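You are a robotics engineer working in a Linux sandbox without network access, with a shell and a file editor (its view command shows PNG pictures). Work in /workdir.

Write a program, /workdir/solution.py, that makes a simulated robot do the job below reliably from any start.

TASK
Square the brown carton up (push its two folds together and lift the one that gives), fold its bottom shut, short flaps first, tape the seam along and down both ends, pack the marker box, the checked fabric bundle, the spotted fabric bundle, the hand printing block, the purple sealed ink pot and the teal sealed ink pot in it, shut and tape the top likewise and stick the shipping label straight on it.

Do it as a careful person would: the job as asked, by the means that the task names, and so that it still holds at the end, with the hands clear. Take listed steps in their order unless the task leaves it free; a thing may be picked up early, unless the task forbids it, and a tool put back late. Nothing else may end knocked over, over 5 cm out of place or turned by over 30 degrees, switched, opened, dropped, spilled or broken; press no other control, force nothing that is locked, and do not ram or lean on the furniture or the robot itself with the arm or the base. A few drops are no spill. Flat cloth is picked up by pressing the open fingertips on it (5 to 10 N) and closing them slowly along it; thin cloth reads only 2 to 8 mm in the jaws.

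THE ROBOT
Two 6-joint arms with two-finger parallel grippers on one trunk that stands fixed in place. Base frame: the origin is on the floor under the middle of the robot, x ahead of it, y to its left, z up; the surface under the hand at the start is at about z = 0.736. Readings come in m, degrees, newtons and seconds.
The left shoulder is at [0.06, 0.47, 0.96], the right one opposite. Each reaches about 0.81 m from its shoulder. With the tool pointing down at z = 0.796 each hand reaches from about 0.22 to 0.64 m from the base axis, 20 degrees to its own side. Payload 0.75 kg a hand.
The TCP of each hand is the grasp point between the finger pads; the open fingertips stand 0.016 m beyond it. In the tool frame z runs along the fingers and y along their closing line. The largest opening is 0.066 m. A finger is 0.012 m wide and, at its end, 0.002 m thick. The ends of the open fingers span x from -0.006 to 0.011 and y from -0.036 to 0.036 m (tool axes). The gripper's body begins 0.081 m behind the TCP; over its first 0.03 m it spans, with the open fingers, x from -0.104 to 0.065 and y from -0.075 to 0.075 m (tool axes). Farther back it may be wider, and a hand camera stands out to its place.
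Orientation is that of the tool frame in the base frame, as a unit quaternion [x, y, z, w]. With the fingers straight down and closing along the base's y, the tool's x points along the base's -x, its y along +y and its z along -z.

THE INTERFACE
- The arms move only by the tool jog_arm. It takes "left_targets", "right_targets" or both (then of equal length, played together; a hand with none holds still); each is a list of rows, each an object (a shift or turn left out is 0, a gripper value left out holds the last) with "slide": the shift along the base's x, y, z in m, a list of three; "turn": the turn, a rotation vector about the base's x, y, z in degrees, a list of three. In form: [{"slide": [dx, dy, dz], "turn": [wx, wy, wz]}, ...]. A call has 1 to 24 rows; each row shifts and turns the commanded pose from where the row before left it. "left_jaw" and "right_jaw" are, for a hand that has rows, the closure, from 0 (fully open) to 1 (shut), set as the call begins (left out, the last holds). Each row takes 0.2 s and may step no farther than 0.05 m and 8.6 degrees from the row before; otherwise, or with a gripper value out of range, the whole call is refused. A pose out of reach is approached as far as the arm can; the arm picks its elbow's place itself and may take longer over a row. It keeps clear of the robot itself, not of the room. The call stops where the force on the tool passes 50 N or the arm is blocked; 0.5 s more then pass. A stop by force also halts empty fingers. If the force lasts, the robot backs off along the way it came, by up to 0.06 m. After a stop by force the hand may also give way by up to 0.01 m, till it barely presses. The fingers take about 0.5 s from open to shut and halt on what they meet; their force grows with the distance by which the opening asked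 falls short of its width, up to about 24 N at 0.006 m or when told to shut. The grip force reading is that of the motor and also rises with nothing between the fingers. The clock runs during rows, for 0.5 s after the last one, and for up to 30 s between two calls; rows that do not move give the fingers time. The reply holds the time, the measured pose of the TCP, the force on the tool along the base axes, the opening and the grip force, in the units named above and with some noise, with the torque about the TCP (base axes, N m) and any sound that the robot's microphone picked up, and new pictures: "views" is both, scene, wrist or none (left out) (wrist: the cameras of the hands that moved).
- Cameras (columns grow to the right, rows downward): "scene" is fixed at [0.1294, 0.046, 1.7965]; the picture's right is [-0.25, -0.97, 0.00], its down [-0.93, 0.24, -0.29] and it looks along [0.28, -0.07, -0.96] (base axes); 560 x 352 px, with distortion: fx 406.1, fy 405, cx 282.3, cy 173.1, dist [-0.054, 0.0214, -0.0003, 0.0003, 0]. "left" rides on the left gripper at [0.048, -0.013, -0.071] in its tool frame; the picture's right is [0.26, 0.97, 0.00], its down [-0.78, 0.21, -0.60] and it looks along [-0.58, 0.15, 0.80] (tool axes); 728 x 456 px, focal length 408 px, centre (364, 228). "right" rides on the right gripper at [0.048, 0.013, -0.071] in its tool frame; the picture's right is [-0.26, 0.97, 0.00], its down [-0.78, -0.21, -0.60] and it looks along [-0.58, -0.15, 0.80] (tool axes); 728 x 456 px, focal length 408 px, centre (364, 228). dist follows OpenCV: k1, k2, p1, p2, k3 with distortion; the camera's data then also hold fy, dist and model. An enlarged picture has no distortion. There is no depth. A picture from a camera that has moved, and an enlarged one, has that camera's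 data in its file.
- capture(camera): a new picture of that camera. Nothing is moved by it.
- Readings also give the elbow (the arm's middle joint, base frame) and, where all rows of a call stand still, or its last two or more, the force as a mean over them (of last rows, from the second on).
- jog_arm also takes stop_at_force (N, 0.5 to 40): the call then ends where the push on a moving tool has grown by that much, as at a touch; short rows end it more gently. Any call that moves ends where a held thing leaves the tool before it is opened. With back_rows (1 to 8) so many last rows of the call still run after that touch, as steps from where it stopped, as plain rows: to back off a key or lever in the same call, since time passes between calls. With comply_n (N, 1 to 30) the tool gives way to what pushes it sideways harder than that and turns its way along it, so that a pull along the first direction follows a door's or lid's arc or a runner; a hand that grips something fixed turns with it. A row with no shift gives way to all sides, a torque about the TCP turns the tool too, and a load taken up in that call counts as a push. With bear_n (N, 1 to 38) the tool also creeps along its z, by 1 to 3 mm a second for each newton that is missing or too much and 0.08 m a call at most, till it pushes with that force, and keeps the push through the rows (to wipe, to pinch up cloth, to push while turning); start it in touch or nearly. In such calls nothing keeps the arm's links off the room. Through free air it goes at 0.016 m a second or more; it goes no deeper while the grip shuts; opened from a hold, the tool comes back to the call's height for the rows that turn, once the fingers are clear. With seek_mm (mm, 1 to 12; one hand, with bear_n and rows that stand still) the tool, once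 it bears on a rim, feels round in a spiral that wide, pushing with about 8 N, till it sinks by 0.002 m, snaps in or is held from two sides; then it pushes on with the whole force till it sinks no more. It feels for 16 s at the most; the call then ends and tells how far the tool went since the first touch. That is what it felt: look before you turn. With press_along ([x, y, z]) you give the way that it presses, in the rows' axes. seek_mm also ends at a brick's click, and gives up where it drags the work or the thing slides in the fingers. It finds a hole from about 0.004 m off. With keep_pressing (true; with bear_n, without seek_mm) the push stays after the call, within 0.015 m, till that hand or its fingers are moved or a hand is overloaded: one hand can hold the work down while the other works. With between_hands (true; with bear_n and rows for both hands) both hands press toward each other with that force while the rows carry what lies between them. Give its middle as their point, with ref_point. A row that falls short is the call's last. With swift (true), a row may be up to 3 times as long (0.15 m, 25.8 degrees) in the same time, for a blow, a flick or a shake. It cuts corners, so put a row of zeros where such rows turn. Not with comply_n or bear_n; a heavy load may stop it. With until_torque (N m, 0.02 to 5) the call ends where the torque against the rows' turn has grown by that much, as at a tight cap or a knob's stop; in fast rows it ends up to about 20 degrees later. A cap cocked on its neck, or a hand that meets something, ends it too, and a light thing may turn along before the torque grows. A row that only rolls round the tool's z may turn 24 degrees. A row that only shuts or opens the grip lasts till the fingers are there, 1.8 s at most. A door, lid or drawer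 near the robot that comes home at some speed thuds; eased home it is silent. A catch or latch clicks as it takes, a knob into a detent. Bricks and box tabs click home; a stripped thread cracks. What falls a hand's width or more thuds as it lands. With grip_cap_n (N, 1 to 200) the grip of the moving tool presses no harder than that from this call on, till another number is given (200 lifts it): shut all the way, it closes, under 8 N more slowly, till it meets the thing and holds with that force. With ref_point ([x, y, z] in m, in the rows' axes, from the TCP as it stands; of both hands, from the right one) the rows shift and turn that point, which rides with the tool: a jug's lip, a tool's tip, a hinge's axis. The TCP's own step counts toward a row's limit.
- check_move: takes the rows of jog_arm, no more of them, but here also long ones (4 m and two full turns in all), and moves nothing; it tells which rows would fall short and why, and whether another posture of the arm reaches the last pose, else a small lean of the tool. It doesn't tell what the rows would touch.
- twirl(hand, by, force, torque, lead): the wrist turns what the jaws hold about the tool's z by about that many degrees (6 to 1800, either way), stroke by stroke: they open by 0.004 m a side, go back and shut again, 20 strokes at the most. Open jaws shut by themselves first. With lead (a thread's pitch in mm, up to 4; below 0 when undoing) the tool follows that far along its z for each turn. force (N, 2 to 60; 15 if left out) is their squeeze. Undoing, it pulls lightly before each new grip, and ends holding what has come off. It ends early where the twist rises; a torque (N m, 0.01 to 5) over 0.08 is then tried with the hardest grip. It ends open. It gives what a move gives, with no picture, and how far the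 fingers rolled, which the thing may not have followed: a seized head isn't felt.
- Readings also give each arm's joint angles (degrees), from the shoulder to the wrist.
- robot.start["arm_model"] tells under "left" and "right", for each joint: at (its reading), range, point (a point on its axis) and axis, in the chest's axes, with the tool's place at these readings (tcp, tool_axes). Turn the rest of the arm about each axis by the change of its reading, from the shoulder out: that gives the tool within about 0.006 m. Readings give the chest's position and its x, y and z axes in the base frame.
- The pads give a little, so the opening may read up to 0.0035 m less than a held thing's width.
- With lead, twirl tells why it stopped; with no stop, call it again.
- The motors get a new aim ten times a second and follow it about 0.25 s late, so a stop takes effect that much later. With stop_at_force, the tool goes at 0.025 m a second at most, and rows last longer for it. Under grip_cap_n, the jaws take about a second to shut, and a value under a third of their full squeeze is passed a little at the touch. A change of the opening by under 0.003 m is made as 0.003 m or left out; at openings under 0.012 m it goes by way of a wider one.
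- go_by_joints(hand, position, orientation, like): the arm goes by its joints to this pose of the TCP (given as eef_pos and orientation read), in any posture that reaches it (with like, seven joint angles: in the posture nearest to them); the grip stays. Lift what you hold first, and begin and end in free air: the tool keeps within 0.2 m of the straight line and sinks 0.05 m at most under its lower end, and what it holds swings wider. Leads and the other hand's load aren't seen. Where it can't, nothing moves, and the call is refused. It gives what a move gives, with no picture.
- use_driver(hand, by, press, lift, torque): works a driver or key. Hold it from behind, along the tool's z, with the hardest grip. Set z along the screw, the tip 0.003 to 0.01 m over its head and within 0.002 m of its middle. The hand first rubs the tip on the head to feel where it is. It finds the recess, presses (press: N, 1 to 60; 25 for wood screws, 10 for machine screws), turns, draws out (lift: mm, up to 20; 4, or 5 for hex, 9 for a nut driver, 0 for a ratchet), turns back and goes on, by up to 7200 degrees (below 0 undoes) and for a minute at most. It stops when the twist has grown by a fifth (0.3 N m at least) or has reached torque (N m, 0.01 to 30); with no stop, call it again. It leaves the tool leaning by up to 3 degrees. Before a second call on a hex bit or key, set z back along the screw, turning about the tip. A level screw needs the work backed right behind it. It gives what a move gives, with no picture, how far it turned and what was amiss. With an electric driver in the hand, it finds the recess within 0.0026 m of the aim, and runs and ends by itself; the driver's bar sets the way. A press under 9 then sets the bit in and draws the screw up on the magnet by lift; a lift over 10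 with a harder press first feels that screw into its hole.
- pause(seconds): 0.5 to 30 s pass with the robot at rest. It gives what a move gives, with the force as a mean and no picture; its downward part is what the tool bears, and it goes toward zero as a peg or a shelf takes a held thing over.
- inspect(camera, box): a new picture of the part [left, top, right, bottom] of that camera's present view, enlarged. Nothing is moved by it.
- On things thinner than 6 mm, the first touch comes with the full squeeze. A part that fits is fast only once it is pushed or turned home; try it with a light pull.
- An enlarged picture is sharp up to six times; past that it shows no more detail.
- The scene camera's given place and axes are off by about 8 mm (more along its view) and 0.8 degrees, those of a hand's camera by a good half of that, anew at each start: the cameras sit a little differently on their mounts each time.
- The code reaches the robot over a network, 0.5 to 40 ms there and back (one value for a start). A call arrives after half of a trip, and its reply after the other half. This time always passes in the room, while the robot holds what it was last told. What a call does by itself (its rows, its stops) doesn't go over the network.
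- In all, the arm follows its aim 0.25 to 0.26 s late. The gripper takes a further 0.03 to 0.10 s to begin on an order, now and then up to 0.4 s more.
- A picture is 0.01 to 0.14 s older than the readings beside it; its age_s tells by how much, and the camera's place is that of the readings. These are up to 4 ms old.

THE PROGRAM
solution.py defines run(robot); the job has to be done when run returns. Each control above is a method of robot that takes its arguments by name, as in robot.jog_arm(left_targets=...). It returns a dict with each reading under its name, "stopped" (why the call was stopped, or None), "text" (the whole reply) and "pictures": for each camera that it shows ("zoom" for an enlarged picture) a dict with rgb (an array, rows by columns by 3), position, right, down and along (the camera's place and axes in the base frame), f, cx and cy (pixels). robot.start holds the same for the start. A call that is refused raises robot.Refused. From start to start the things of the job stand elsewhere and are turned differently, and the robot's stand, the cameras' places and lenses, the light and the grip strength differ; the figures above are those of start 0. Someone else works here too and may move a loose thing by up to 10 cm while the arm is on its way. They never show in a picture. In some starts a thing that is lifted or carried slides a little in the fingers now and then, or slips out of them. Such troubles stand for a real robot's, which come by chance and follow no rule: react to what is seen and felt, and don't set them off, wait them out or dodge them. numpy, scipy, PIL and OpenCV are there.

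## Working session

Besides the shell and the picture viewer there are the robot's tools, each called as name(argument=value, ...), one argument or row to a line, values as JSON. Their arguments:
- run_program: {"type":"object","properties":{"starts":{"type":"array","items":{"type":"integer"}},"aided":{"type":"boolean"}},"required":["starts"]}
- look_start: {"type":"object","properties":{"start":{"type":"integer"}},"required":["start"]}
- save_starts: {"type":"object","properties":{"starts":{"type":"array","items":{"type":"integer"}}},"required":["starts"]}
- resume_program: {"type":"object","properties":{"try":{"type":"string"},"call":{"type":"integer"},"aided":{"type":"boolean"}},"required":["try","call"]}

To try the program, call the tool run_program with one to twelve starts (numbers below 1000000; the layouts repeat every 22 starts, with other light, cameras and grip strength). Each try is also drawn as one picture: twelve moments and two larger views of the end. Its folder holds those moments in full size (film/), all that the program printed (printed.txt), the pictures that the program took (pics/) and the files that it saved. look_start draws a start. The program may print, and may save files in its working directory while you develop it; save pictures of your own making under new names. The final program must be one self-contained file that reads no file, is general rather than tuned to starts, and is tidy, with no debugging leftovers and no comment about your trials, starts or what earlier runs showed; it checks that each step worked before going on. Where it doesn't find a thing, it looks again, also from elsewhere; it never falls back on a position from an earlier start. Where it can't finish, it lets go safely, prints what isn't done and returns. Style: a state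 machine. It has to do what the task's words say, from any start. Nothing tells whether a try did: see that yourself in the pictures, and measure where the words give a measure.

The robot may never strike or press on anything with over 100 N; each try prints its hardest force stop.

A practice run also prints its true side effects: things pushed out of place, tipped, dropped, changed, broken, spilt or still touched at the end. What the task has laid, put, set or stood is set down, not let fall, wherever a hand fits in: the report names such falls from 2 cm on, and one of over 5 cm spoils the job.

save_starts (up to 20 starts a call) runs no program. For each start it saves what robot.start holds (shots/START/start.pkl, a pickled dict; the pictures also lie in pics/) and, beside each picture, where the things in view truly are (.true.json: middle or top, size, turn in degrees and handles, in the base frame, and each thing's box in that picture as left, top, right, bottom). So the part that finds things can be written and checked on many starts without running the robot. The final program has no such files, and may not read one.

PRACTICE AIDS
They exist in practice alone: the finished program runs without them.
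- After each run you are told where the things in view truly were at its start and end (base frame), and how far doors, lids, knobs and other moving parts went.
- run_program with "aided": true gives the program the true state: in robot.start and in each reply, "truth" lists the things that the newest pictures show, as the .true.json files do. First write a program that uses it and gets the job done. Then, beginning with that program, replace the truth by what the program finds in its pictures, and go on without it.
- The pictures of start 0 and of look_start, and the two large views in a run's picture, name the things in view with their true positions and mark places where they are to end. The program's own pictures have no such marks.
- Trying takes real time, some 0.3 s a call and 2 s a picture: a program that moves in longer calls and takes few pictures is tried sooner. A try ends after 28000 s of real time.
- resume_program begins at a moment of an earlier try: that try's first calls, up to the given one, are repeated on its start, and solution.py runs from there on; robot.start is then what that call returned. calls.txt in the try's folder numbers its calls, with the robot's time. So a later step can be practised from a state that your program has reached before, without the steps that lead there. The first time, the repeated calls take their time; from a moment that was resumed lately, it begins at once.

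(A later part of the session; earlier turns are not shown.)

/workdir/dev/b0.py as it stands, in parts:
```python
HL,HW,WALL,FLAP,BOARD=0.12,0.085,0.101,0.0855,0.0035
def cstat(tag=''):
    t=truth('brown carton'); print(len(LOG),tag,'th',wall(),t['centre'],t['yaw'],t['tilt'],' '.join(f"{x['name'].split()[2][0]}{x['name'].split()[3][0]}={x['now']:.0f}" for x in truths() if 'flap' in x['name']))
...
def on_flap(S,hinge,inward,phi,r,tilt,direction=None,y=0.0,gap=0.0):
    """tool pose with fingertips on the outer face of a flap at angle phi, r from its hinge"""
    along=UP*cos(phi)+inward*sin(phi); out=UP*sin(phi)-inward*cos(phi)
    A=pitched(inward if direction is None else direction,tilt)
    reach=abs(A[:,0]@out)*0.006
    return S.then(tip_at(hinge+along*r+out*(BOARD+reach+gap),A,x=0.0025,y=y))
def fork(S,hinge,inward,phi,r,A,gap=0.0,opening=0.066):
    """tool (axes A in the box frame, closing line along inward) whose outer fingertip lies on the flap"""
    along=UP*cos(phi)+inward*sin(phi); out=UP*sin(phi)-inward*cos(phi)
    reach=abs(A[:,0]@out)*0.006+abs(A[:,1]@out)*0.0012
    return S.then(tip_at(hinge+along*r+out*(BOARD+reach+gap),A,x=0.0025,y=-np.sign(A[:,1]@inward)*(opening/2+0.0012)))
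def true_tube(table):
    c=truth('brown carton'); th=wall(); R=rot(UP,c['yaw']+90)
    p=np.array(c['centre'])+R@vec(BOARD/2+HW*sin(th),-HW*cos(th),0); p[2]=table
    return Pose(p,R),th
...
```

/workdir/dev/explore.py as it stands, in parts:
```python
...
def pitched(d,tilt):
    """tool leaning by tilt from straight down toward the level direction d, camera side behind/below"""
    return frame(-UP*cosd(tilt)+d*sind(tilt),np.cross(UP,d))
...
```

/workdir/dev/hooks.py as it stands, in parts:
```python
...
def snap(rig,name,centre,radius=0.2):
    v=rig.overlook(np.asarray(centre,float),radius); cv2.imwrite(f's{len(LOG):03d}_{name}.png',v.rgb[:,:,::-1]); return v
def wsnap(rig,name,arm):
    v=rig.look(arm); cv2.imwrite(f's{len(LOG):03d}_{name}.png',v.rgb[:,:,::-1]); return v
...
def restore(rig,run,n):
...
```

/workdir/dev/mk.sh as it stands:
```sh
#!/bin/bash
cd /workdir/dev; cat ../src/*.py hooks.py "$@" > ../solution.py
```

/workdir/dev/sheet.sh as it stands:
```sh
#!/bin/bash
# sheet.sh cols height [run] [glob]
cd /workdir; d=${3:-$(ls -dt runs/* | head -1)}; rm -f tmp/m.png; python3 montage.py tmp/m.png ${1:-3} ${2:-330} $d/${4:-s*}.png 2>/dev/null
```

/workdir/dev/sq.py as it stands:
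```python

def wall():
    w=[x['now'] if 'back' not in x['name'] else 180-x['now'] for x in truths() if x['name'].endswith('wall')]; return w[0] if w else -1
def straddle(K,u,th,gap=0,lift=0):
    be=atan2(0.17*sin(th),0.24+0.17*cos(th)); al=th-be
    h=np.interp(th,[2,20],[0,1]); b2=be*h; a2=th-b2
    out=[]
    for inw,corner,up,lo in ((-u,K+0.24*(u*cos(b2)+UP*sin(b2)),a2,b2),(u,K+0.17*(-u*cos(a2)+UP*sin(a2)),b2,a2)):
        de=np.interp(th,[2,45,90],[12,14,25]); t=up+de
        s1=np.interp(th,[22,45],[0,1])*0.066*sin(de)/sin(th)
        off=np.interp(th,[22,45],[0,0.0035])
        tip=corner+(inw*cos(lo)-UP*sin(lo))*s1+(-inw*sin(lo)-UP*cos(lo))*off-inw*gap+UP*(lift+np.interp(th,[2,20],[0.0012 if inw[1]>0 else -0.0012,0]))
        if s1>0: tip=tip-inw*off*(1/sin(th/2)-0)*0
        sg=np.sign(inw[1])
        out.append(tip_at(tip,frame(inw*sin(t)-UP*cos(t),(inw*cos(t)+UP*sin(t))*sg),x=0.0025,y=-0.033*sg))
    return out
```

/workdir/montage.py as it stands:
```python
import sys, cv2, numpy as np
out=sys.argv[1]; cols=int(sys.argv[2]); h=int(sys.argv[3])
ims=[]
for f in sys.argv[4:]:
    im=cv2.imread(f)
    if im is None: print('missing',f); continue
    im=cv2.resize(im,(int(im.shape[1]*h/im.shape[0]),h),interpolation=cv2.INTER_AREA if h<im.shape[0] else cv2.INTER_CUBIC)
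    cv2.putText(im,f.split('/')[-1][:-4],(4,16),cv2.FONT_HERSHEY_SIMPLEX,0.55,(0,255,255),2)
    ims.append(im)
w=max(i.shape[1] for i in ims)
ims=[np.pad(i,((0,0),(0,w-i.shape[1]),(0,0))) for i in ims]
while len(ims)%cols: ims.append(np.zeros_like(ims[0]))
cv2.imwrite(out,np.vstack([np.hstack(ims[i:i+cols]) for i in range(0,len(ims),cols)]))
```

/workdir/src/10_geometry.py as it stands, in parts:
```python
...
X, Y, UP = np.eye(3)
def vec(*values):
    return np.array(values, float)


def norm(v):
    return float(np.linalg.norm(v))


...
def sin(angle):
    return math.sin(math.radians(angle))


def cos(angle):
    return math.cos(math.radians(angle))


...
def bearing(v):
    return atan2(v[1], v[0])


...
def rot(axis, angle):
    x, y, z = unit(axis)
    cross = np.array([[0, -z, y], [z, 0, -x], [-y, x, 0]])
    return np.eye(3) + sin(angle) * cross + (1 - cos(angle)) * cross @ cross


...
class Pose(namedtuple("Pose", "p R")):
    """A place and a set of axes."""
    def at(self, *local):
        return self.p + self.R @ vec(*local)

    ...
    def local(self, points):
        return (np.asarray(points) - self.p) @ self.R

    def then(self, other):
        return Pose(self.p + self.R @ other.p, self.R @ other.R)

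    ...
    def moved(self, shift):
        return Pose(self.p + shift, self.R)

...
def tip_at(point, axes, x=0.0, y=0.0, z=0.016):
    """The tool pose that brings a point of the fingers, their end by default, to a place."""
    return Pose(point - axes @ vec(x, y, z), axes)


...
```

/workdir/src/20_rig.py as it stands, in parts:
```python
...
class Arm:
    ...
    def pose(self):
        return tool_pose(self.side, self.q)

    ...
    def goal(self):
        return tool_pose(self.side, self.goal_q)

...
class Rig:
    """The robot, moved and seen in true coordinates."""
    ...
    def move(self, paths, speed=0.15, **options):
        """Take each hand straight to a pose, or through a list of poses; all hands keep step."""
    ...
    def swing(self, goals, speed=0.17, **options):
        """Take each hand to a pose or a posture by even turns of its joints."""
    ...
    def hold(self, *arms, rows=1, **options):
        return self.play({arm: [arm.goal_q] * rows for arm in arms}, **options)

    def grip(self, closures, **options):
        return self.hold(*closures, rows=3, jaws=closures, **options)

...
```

View /workdir/tmp/m.png

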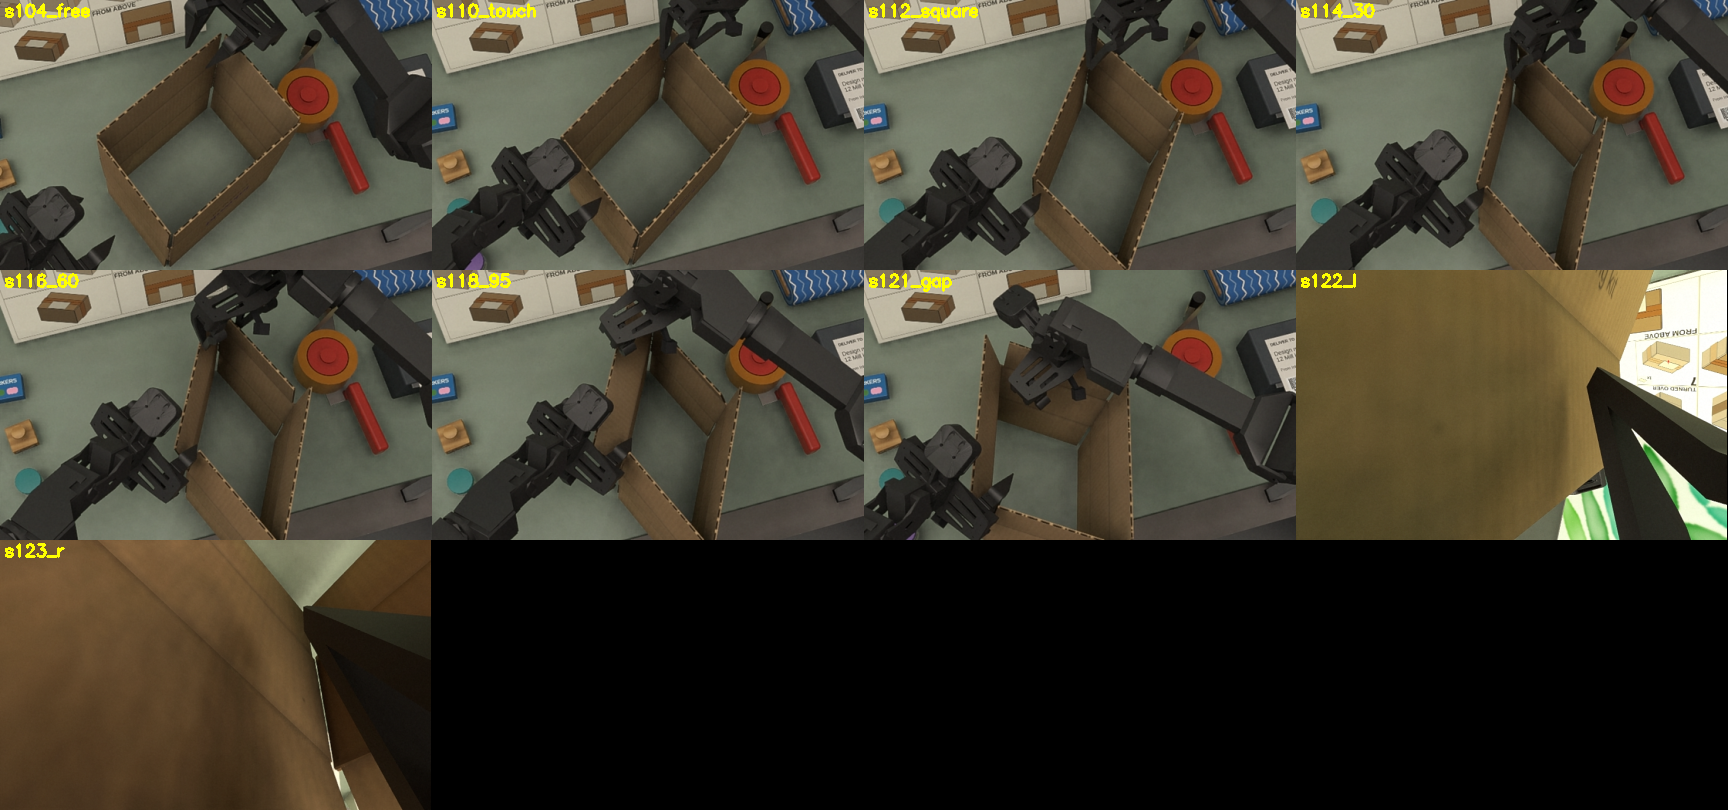

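```bash
cd /workdir/dev; cat > b5.py <<'EOF'

def main(robot):
    rig=Rig(robot); restore(rig,34,91); L,R=rig.arms; table=0.736; H=WALL+FLAP
    S=Pose(vec(0.415,-0.12,table),rot(UP,25)); S=S.moved(S.R@vec(0.008,0,0))
    def see(tag,name=None):
        snap(rig,name or str(tag),S.p+UP*0.2,0.2); cstat(tag); T=true_tube(table)[0]; print('    e',*[np.round(S.R.T@(a.pose.p-a.goal.p)*1000) for a in rig.arms],'box',np.round(S.local(T.p)*1000)[:2],round(bearing(T.R[:,0])-bearing(S.R[:,0])))
    d=S.R@vec(-0.015,0.025,0); rig.move({L:[L.goal.moved(UP*0.004),L.goal.moved(d+UP*0.004),L.goal.moved(d)],R:[R.goal.moved(UP*0.004),R.goal.moved(d+UP*0.004),R.goal.moved(d)]},speed=0.05); S=S.moved(d)
    hl=lambda x: vec(x,HL,H-BOARD); A=pitched(X,0)
    def left(phi,gap=0): return on_flap(S,hl(np.interp(phi,[35,60],[0.033,0.003])),-Y,phi,0.058,48,gap=gap)
    def right(phi,gap=0): return fork(S,vec(np.interp(phi,[65,92],[0.01,0.043]),-HL,H-BOARD),Y,phi,0.07,rot(X,np.interp(phi,[20,90],[35,0]))@A,gap=gap)
    rig.move({L:left(0)},speed=0.05); see('sq')
    R.push=S.R@Y*2
    rig.move({L:[left(p) for p in (15,35,48,64)]},speed=0.04); R.push=np.zeros(3); rig.hold(R); see('first')
    rig.grip({R:0.4}); rig.move({R:[R.goal.moved(S.R@vec(-0.01,-0.03,0.055)),R.goal.moved(S.R@vec(-0.07,-0.07,0.07))]},speed=0.08)
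    see('free'); S,th=true_tube(table)
    P=right(0,0.02); rig.swing({R:P.moved(UP*0.035)},jaws={R:0}); rig.move({R:[P,right(0)]},speed=0.08)
    for a in (30,64):
        rig.move({R:[right(a-15),right(a)]},speed=0.04); see(a)
    rig.move({R:[right(78),right(93)],L:[left(78),left(96)]},speed=0.04); see(90); S,th=true_tube(table)
    G=S.then(tip_at(vec(0.043,0,H-0.012),A,x=0.0025)); rig.move({R:[G.moved(UP*0.008),G]},speed=0.03)
    rig.move({L:L.goal.moved(S.R@vec(0,0.1,0.06))},speed=0.08); see('gap'); wsnap(rig,'l',L); wsnap(rig,'r',R)
    print(S.p,bearing(S.R[:,0]))
EOF
./mk.sh sq.py b0.py b5.py
```

```text
(no output)
```

resume_program(
  try="034_start0",
  call=91,
  aided=true,
)

```text
start 0: the program ran to its end; ended at 157 s after 24 calls; force stops 0; side effects: kit carton right bottom is still touched; picture: runs/038_start0/film.png
truly, at the start (base frame, m): brown carton middle [0.433, 0.046, 0.738], turned -90.0 degrees; marker box middle [0.609, 0.271, 0.746], turned -94.0 degrees; brown carton inside top [0.388, 0.047, 0.824], turned -90.0 degrees; checked fabric bundle middle [0.354, 0.337, 0.752], turned -85.0 degrees; spotted fabric bundle middle [0.499, 0.336, 0.752], turned -85.0 degrees; hand printing block middle [0.509, 0.236, 0.757], turned -82.0 degrees; sealed ink pot middle [0.329, 0.237, 0.756], turned -70.0 degrees; sealed ink pot middle [0.419, 0.237, 0.756], turned -70.0 degrees; shipping label middle [0.425, -0.494, 0.811], turned -90.0 degrees; brown carton back bottom flap middle [0.338, -0.123, 0.747], turned to 0.0 degrees (shut 90.0, open 0.0); brown carton front bottom flap middle [0.339, 0.047, 0.738], turned to 0.0 degrees (shut 90.0, open 0.0); brown carton left bottom flap middle [0.343, 0.082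, 0.744], turned to 0.0 degrees (shut 90.0, open 0.0); brown carton back wall middle [0.432, -0.123, 0.747], turned to 178.0 degrees (shut 90.0, open 0.0); tissue paper pack middle [0.555, 0.531, 0.751], turned -88.0 degrees; brown carton left wall middle [0.433, 0.082, 0.744], turned to 2.0 degrees (shut 90.0, open 0.0); brown carton back top flap middle [0.526, -0.124, 0.747], turned to 0.0 degrees (shut 90.0, open 0.0)
truly, at the end (base frame, m): brown carton middle [0.38, -0.191, 0.872], turned -42.0 degrees; marker box middle [0.609, 0.271, 0.746], turned -94.0 degrees; brown carton inside top [0.439, -0.126, 0.916], turned -42.0 degrees; checked fabric bundle middle [0.354, 0.337, 0.752], turned -85.0 degrees; spotted fabric bundle middle [0.499, 0.336, 0.752], turned -85.0 degrees; hand printing block middle [0.509, 0.236, 0.757], turned -82.0 degrees; sealed ink pot middle [0.329, 0.237, 0.756], turned -70.0 degrees; sealed ink pot middle [0.419, 0.237, 0.756], turned -70.0 degrees; shipping label middle [0.425, -0.494, 0.811], turned -90.0 degrees; brown carton right bottom flap middle [0.501, -0.18, 0.914], turned to 95.7 degrees (shut 90.0, open 0.0); brown carton back bottom flap middle [0.503, -0.065, 0.965], turned to -2.1 degrees (shut 90.0, open 0.0); brown carton back wall middle [0.502, -0.067, 0.871], turned to 92.3 degrees (shut 90.0, open 0.0); brown carton left bottom flap middle [0.372, -0.067, 0.95], turned to 42.3 degrees (shut 90.0, open 0.0); brown carton right wall middle [0.531, -0.211, 0.872], turned to 87.7 degrees (shut 90.0, open 0.0); brown carton front bottom flap middle [0.38, -0.191, 0.966], turned to -1.4 degrees (shut 90.0, open 0.0); brown carton left wall middle [0.351, -0.047, 0.872], turned to 87.7 degrees (shut 90.0, open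 0.0)
truly, parts that move: brown carton back bottom flap turns from 90 (shut) to 0 (open) degrees: 0 at the start, -6.1 to 1.9 on the way, -2.1 at the end; brown carton front bottom flap turns from 90 (shut) to 0 (open) degrees: 0 at the start, -2.8 to 0 on the way, -1.4 at the end; brown carton left bottom flap turns from 90 (shut) to 0 (open) degrees: 0 at the start, 0 to 81.4 on the way, 42.3 at the end; brown carton back wall turns from 90 (shut) to 0 (open) degrees: 178 at the start, 89.9 to 178 on the way, 92.3 at the end; brown carton left wall turns from 90 (shut) to 0 (open) degrees: 2 at the start, 2 to 90.1 on the way, 87.7 at the end; brown carton back top flap turns from 90 (shut) to 0 (open) degrees: 0 at the start, -0.3 to 10.1 on the way, 10.1 at the end; brown carton right bottom flap turns from 90 (shut) to 0 (open) degrees: -0.6 at the start, -0.6 to 95.7 on the way, 95.7 at the end; brown carton right wall turns from 90 (shut) to 0 (open) degrees: 86.9 at the start, 82.2 to 90.1 on the way, 87.7 at the end
96 sq th 90.0 [0.321, -0.142, 0.872] -63.0 90 bb=2 lb=2 rb=-1 fb=-0
    e [-1. -1.  0.] [-1.  1. -1.] box [-1. -2.] 2
99 first th 90.1 [0.33, -0.158, 0.872] -64.0 90 lb=42 bb=-0 rb=-1 fb=-0 lt=-1
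    e [24.  2.  9.] [  2. -17.  -1.] box [  1. -22.] 1
102 free th 82.2 [0.324, -0.17, 0.872] -59.0 90 lb=34 rb=-1 bb=-0 fb=-3 lt=-1
    e [ 1. -3.  7.] [-0.  5. -2.] box [-10. -34.] 6
106 30 th 82.5 [0.323, -0.17, 0.872] -59.0 90 lb=34 rb=22 bb=-1 fb=-3 lt=-1
    e [ 0. -3.  7.] [  2. -13.   1.] box [-1.  1.] 0
108 64 th 83.4 [0.322, -0.171, 0.872] -60.0 90 lb=36 rb=55 bb=-6 fb=-2 lt=-1
    e [-1. -3.  7.] [  4. -10.   5.] box [-2.  0.] -1
110 90 th 87.3 [0.361, -0.195, 0.872] -53.0 90 lb=78 bb=-5 rb=82 fb=-3 lt=-1
    e [29. -2. 13.] [  2. -25.  10.] box [ 19. -24.] 6
113 gap th 87.7 [0.38, -0.191, 0.872] -42.0 90 rb=96 bb=-2 lb=42 fb=-1 bt=10
    e [ 0. -1. -1.] [ 1. -5.  2.] box [17.  9.] 11
[ 0.4326 -0.146   0.736 ] 37.0
```

```bash
cd /workdir; dev/sheet.sh 3 300
```

```text
(no output)
```

View /workdir/tmp/m.png

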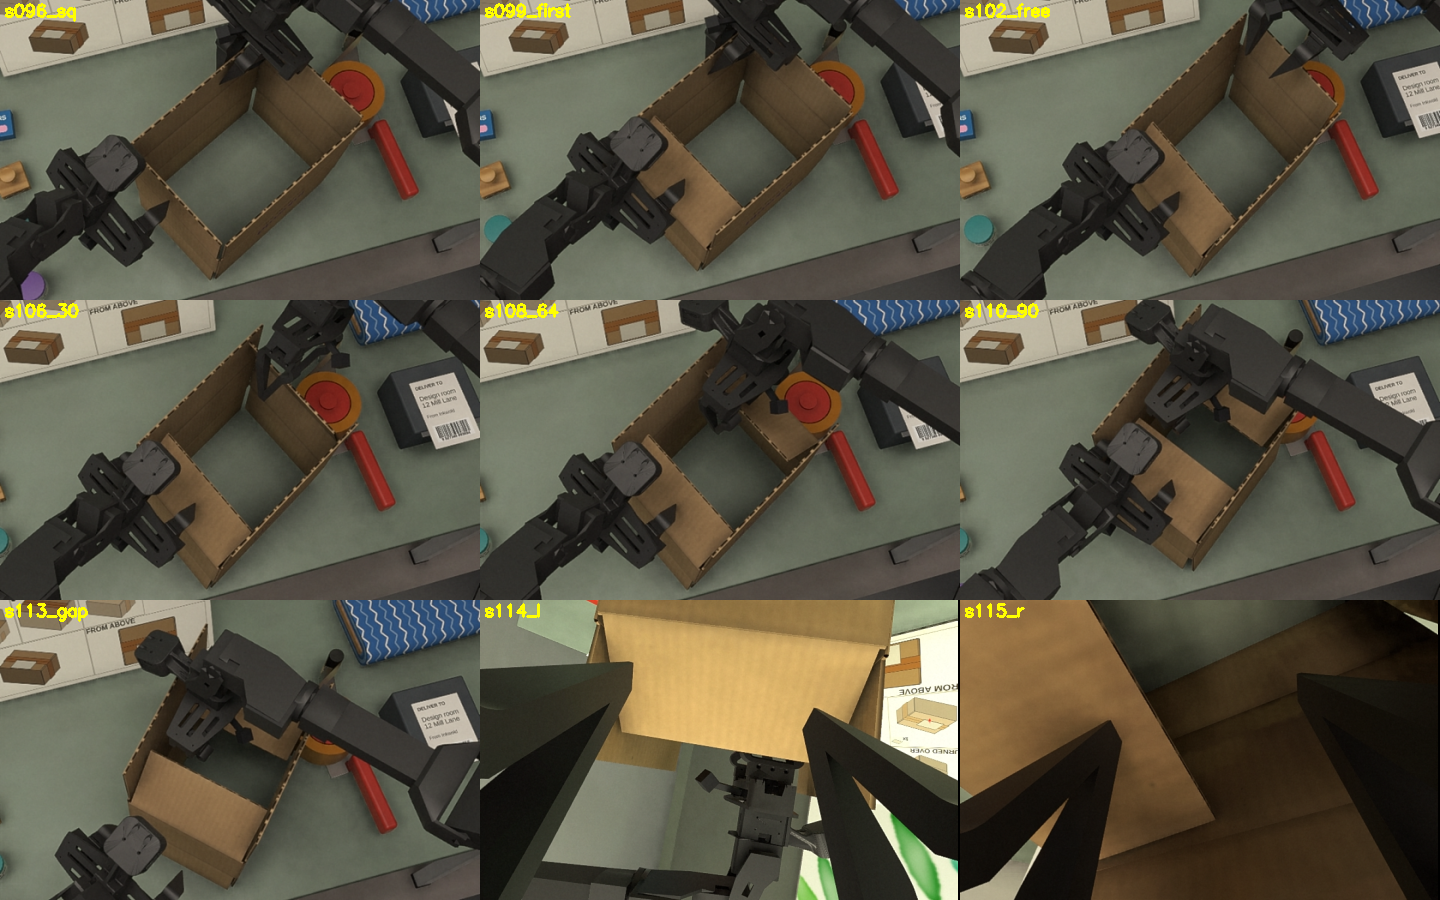

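```bash
cd /workdir/dev; cat > b6.py <<'EOF'

def main(robot):
    rig=Rig(robot); restore(rig,38,115); L,R=rig.arms; table=0.736; H=WALL+FLAP
    S=Pose(vec(0.44,-0.13,table),rot(UP,48))
    def see(tag,name=None):
        snap(rig,name or str(tag),S.p+UP*0.2,0.2); cstat(tag); T=true_tube(table)[0]; print('    e',*[np.round(S.R.T@(a.pose.p-a.goal.p)*1000) for a in rig.arms],'box',np.round(S.local(T.p)*1000)[:2],round(bearing(T.R[:,0])-bearing(S.R[:,0])))
    see('a'); S,th=true_tube(table); tip=S.local(R.pose.at(0.0025,-0.034,0.016)); print(tip)
    r=norm(tip[1:]-vec(-HL,H-BOARD)); P=R.goal
    for a in (110,125,140,155):
        d=vec(tip[0],-HL+r*sin(a),H-BOARD+r*cos(a))-tip
        rig.move({R:P.moved(S.R@d)},speed=0.04); see(a)
    rig.move({R:[P,P.moved(UP*0.05)]},speed=0.04); see('up')
EOF
./mk.sh sq.py b0.py b6.py
```

```text
(no output)
```

resume_program(
  try="038_start0",
  call=115,
  aided=true,
)

```text
start 0: the program ran to its end; ended at 166 s after 13 calls; force stops 0; side effects: none; picture: runs/039_start0/film.png
truly, at the start (base frame, m): brown carton middle [0.433, 0.046, 0.738], turned -90.0 degrees; marker box middle [0.609, 0.271, 0.746], turned -94.0 degrees; brown carton inside top [0.388, 0.047, 0.824], turned -90.0 degrees; checked fabric bundle middle [0.354, 0.337, 0.752], turned -85.0 degrees; spotted fabric bundle middle [0.499, 0.336, 0.752], turned -85.0 degrees; hand printing block middle [0.509, 0.236, 0.757], turned -82.0 degrees; sealed ink pot middle [0.329, 0.237, 0.756], turned -70.0 degrees; sealed ink pot middle [0.419, 0.237, 0.756], turned -70.0 degrees; shipping label middle [0.425, -0.494, 0.811], turned -90.0 degrees; brown carton back bottom flap middle [0.338, -0.123, 0.747], turned to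 0.0 degrees (shut 90.0, open 0.0); brown carton front bottom flap middle [0.339, 0.047, 0.738], turned to 0.0 degrees (shut 90.0, open 0.0); brown carton left bottom flap middle [0.343, 0.082, 0.744], turned to 0.0 degrees (shut 90.0, open 0.0); brown carton back wall middle [0.432, -0.123, 0.747], turned to 178.0 degrees (shut 90.0, open 0.0); tissue paper pack middle [0.555, 0.531, 0.751], turned -88.0 degrees; brown carton left wall middle [0.433, 0.082, 0.744], turned to 2.0 degrees (shut 90.0, open 0.0); brown carton back top flap middle [0.526, -0.124, 0.747], turned to 0.0 degrees (shut 90.0, open 0.0)
truly, at the end (base frame, m): brown carton middle [0.379, -0.192, 0.872], turned -42.0 degrees; marker box middle [0.609, 0.271, 0.746], turned -94.0 degrees; brown carton inside top [0.437, -0.127, 0.917], turned -42.0 degrees; checked fabric bundle middle [0.354, 0.337, 0.752], turned -85.0 degrees; spotted fabric bundle middle [0.499, 0.336, 0.752], turned -85.0 degrees; hand printing block middle [0.509, 0.236, 0.757], turned -82.0 degrees; sealed ink pot middle [0.329, 0.237, 0.756], turned -70.0 degrees; sealed ink pot middle [0.419, 0.237, 0.756], turned -70.0 degrees; shipping label middle [0.425, -0.494, 0.811], turned -90.0 degrees; brown carton back bottom flap middle [0.5, -0.068, 0.966], turned to 0.6 degrees (shut 90.0, open 0.0); brown carton right bottom flap middle [0.5, -0.183, 0.907], turned to 106.3 degrees (shut 90.0, open 0.0); brown carton left bottom flap middle [0.37, -0.068, 0.951], turned to 42.1 degrees (shut 90.0, open 0.0); brown carton back wall middle [0.501, -0.068, 0.872], turned to 92.4 degrees (shut 90.0, open 0.0); brown carton front bottom flap middle [0.378, -0.192, 0.966], turned to -1.4 degrees (shut 90.0, open 0.0); brown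 carton left wall middle [0.35, -0.048, 0.872], turned to 87.6 degrees (shut 90.0, open 0.0); brown carton right wall middle [0.53, -0.212, 0.872], turned to 87.6 degrees (shut 90.0, open 0.0)
truly, parts that move: brown carton back bottom flap turns from 90 (shut) to 0 (open) degrees: 0 at the start, -6.1 to 3.2 on the way, 0.6 at the end; brown carton front bottom flap turns from 90 (shut) to 0 (open) degrees: 0 at the start, -2.8 to 0 on the way, -1.4 at the end; brown carton left bottom flap turns from 90 (shut) to 0 (open) degrees: 0 at the start, 0 to 81.4 on the way, 42.1 at the end; brown carton back wall turns from 90 (shut) to 0 (open) degrees: 178 at the start, 89.9 to 178 on the way, 92.4 at the end; brown carton left wall turns from 90 (shut) to 0 (open) degrees: 2 at the start, 2 to 90.1 on the way, 87.6 at the end; brown carton back top flap turns from 90 (shut) to 0 (open) degrees: 0 at the start, -0.3 to 17.3 on the way, 17.3 at the end; brown carton right bottom flap turns from 90 (shut) to 0 (open) degrees: -0.6 at the start, -0.6 to 128.3 on the way, 106.3 at the end; brown carton right wall turns from 90 (shut) to 0 (open) degrees: 86.9 at the start, 82.2 to 90.1 on the way, 87.6 at the end
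118 a th 87.7 [0.38, -0.191, 0.872] -42.0 90 rb=96 bb=-2 lb=42 fb=-1
    e [ 0. -1. -2.] [ 1. -5.  2.] box [1. 0.] 0
[ 0.0185 -0.0526  0.1766]
120 110 th 87.6 [0.381, -0.189, 0.872] -42.0 90 rb=107 bb=-2 lb=42 fb=-1 bt=11
    e [ 0. -1. -2.] [ 1. -3.  5.] box [2. 0.] 0
122 125 th 87.4 [0.381, -0.188, 0.872] -42.0 90 rb=121 bb=-2 lb=42 bt=11 fb=-1
    e [ 0. -1. -2.] [ 2. -1.  5.] box [3. 1.] 0
124 140 th 87.2 [0.384, -0.183, 0.872] -42.0 91 rb=126 bb=0 lb=42 bt=14 fb=-1
    e [ 0. -1. -2.] [ 7.  8. 12.] box [9. 2.] 0
126 155 th 87.1 [0.388, -0.179, 0.873] -42.0 92 rb=128 bb=3 lb=42 bt=17
    e [ 0. -1. -2.] [11. 21. 19.] box [14.  1.] 0
128 up th 87.6 [0.379, -0.192, 0.872] -42.0 90 bb=1 rb=106 lb=42 fb=-1
    e [ 0. -1. -2.] [-0.  4. -2.] box [-1. -0.] 0
```

```bash
cd /workdir; dev/sheet.sh 3 300
```

```text
(no output)
```

View /workdir/tmp/m.png

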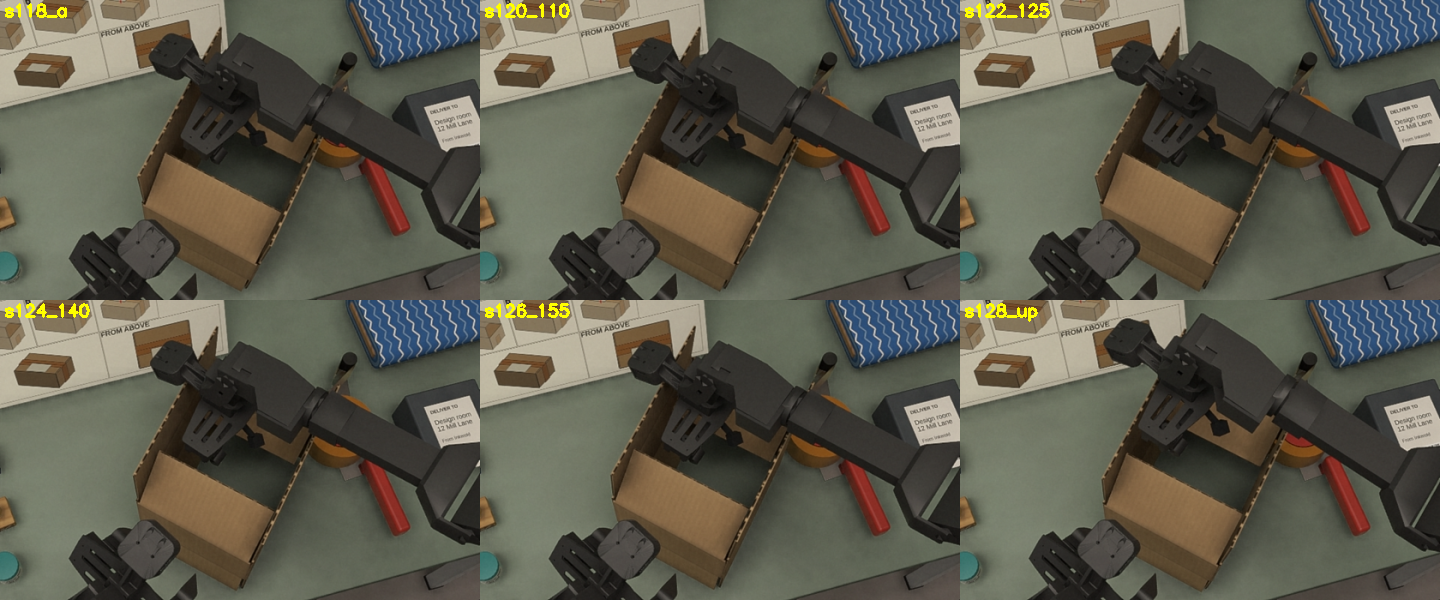

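```bash
cd /workdir; ls; ls dev src; wc -l src/* dev/*.py; cat src/10_geometry.py
```

```text
cal
dev
montage.py
pics
runs
shots
solution.py
src
start0
tmp
dev:
ana.py
arg.py
b0.py
b1.py
b2.py
b3.py
b4.py
b5.py
b6.py
base.py
c1.py
e1.py
e2.py
e3.py
e4.py
e5.py
explore.py
fit.py
g1.py
g2.py
g3.py
gun.py
hooks.py
k1.py
lib.py
mk.sh
pick_poses.py
s1.py
s2.py
s3.py
s4.py
s5.py
sfm.py
sheet.sh
sq.py
t.py
t2.py
u1.py
u2.py

src:
10_geometry.py
20_rig.py
30_calibration.py
  179 src/10_geometry.py
  240 src/20_rig.py
  144 src/30_calibration.py
   31 dev/ana.py
    1 dev/arg.py
   43 dev/b0.py
   21 dev/b1.py
   14 dev/b2.py
   23 dev/b3.py
   19 dev/b4.py
   22 dev/b5.py
   12 dev/b6.py
   77 dev/base.py
   13 dev/c1.py
   26 dev/e1.py
   23 dev/e2.py
   15 dev/e3.py
   16 dev/e4.py
   39 dev/e5.py
  123 dev/explore.py
   56 dev/fit.py
   17 dev/g1.py
   16 dev/g2.py
   15 dev/g3.py
   13 dev/gun.py
   62 dev/hooks.py
   24 dev/k1.py
   18 dev/lib.py
   51 dev/pick_poses.py
   43 dev/s1.py
   43 dev/s2.py
   30 dev/s3.py
   48 dev/s4.py
   11 dev/s5.py
   83 dev/sfm.py
   16 dev/sq.py
   12 dev/t.py
    4 dev/t2.py
   18 dev/u1.py
   17 dev/u2.py
 1678 total
"""Erect, pack, tape and label a carton with two arms."""

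import math
from collections import namedtuple

import cv2
import numpy as np
from scipy import optimize, sparse
from scipy.spatial.transform import Rotation


class Trouble(Exception):
    """A step did not work and cannot be put right."""


# ---------------------------------------------------------------- geometry
# Lengths are in metres and angles in degrees.

X, Y, UP = np.eye(3)


def vec(*values):
    return np.array(values, float)


def norm(v):
    return float(np.linalg.norm(v))


def unit(v):
    return np.asarray(v, float) / norm(v)


def sin(angle):
    return math.sin(math.radians(angle))


def cos(angle):
    return math.cos(math.radians(angle))


def atan2(y, x):
    return math.degrees(math.atan2(y, x))


def wrap(angle, period=360.0):
    return (angle + period / 2) % period - period / 2


def heading(angle):
    return vec(cos(angle), sin(angle), 0)


def bearing(v):
    return atan2(v[1], v[0])


def level(v):
    return vec(v[0], v[1], 0)


def rot(axis, angle):
    x, y, z = unit(axis)
    cross = np.array([[0, -z, y], [z, 0, -x], [-y, x, 0]])
    return np.eye(3) + sin(angle) * cross + (1 - cos(angle)) * cross @ cross


def turned(turn):
    return Rotation.from_rotvec(turn, degrees=True).as_matrix()


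def turn_of(axes):
    return Rotation.from_matrix(axes).as_rotvec(degrees=True)


def frame(z, y):
    """Axes with the given z, and a y as near to the given one as may be."""
    z = unit(z)
    y = unit(y - z * (y @ z))
    return np.column_stack([np.cross(y, z), y, z])


def pitched(direction, tilt):
    """Tool axes that lean from straight down toward a level direction, with the jaws closing across it."""
    return frame(direction * sin(tilt) - UP * cos(tilt), np.cross(UP, direction))


class Pose(namedtuple("Pose", "p R")):
    """A place and a set of axes."""

    def at(self, *local):
        return self.p + self.R @ vec(*local)

    def points(self, local):
        return self.p + np.asarray(local) @ self.R.T

    def local(self, points):
        return (np.asarray(points) - self.p) @ self.R

    def then(self, other):
        return Pose(self.p + self.R @ other.p, self.R @ other.R)

    def inverse(self):
        return Pose(-self.R.T @ self.p, self.R.T)

    def moved(self, shift):
        return Pose(self.p + shift, self.R)

    def swung(self, point, axis, angle):
        R = rot(axis, angle)
        return Pose(point + R @ (self.p - point), R @ self.R)

    def toward(self, other, share):
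        return Pose(self.p + share * (other.p - self.p), turned(share * turn_of(other.R @ self.R.T)) @ self.R)


def tip_at(point, axes, x=0.0, y=0.0, z=0.016):
    """The tool pose that brings a point of the fingers, their end by default, to a place."""
    return Pose(point - axes @ vec(x, y, z), axes)


# -------------------------------------------------------------- kinematics
# Joint vectors leave out the fixed third joint. `side` is 1 for the left arm and -1 for the right.

JOINT_RANGE = np.array([[-175, 175], [-104, 70], [2, 178], [-175, 175], [-105, 126], [-175, 175]], float)
UPPER_ARM, FOREARM, HAND = vec(0.06, 0, 0.3), 0.3, 0.1997


def shoulder(side):
    return vec(0.06, 0.47 * side, 0.96)


def linkage(side, q):
    """The tool pose, and each joint's axis and a point on it."""
    waist = rot(UP, -side * q[0])
    upper = waist @ rot(Y, q[1])
    fore = upper @ rot(Y, q[2])
    rolled = fore @ rot(UP, -side * q[3])
    tool = rolled @ rot(Y, q[4]) @ rot(UP, -side * q[5])
    elbow = shoulder(side) + upper @ UPPER_ARM
    wrist = elbow + fore[:, 2] * FOREARM
    axes = np.array([-side * UP, waist[:, 1], waist[:, 1], -side * fore[:, 2], rolled[:, 1], -side * tool[:, 2]])
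    points = np.array([shoulder(side), shoulder(side), elbow, wrist, wrist, wrist])
    return Pose(wrist + tool[:, 2] * HAND, tool), axes, points


def tool_pose(side, q):
    return linkage(side, q)[0]


def joints_for(side, pose, near=None):
    """Joint angles for a tool pose, and how far they stay inside their ranges (negative out of reach)."""
    d = pose.at(0, 0, -HAND) - shoulder(side)
    a, b = norm(UPPER_ARM), FOREARM
    c = min(max(norm(d), 0.02), a + b - 1e-6)
    crank = atan2(UPPER_ARM[0], UPPER_ARM[2])
    lift = atan2(norm(d[:2]), d[2]) - math.degrees(math.acos((a * a + c * c - b * b) / (2 * a * c))) - crank
    bend = 180 - math.degrees(math.acos((a * a + b * b - c * c) / (2 * a * b))) + crank
    W = (rot(UP, bearing(d)) @ rot(Y, lift + bend)).T @ pose.R
    q = vec(-side * bearing(d), lift, bend, -side * atan2(W[1, 2], W[0, 2]),
            atan2(norm(W[:2, 2]), W[2, 2]), -side * atan2(W[2, 1], -W[2, 0]))
    if near is not None:
        flipped = q * vec(1, 1, 1, 1, -1, 1) + vec(0, 0, 0, 180, 0, 180)
        q = min((near + wrap(option - near) for option in (q, flipped)), key=lambda o: np.abs(o - near).sum())
    margin = min((q - JOINT_RANGE[:, 0]).min(), (JOINT_RANGE[:, 1] - q).min())
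    return q, float(min(margin, 1000 * (a + b - norm(d))))


def weight_torques(side, q):
    """The torques (N m) with which the arm's own weight loads its joints."""
    tool, axes, points = linkage(side, q)
    base, elbow, wrist = points[1:4]
    masses = ((1, 0.8, base + 0.63 * (elbow - base)), (2, 0.33, elbow + 0.37 * (wrist - elbow)),
              (3, 0.42, elbow + 0.83 * (wrist - elbow)), (4, 0.12, tool.at(0, 0, -0.153)),
              (5, 0.55, tool.at(-0.012, 0, -0.1)))
    torques = np.zeros(6)
    for joint, mass, centre in masses:
        torques[:joint + 1] += (np.cross(centre - points, -9.81 * mass * UP) * axes).sum(1)[:joint + 1]
    return torques
```

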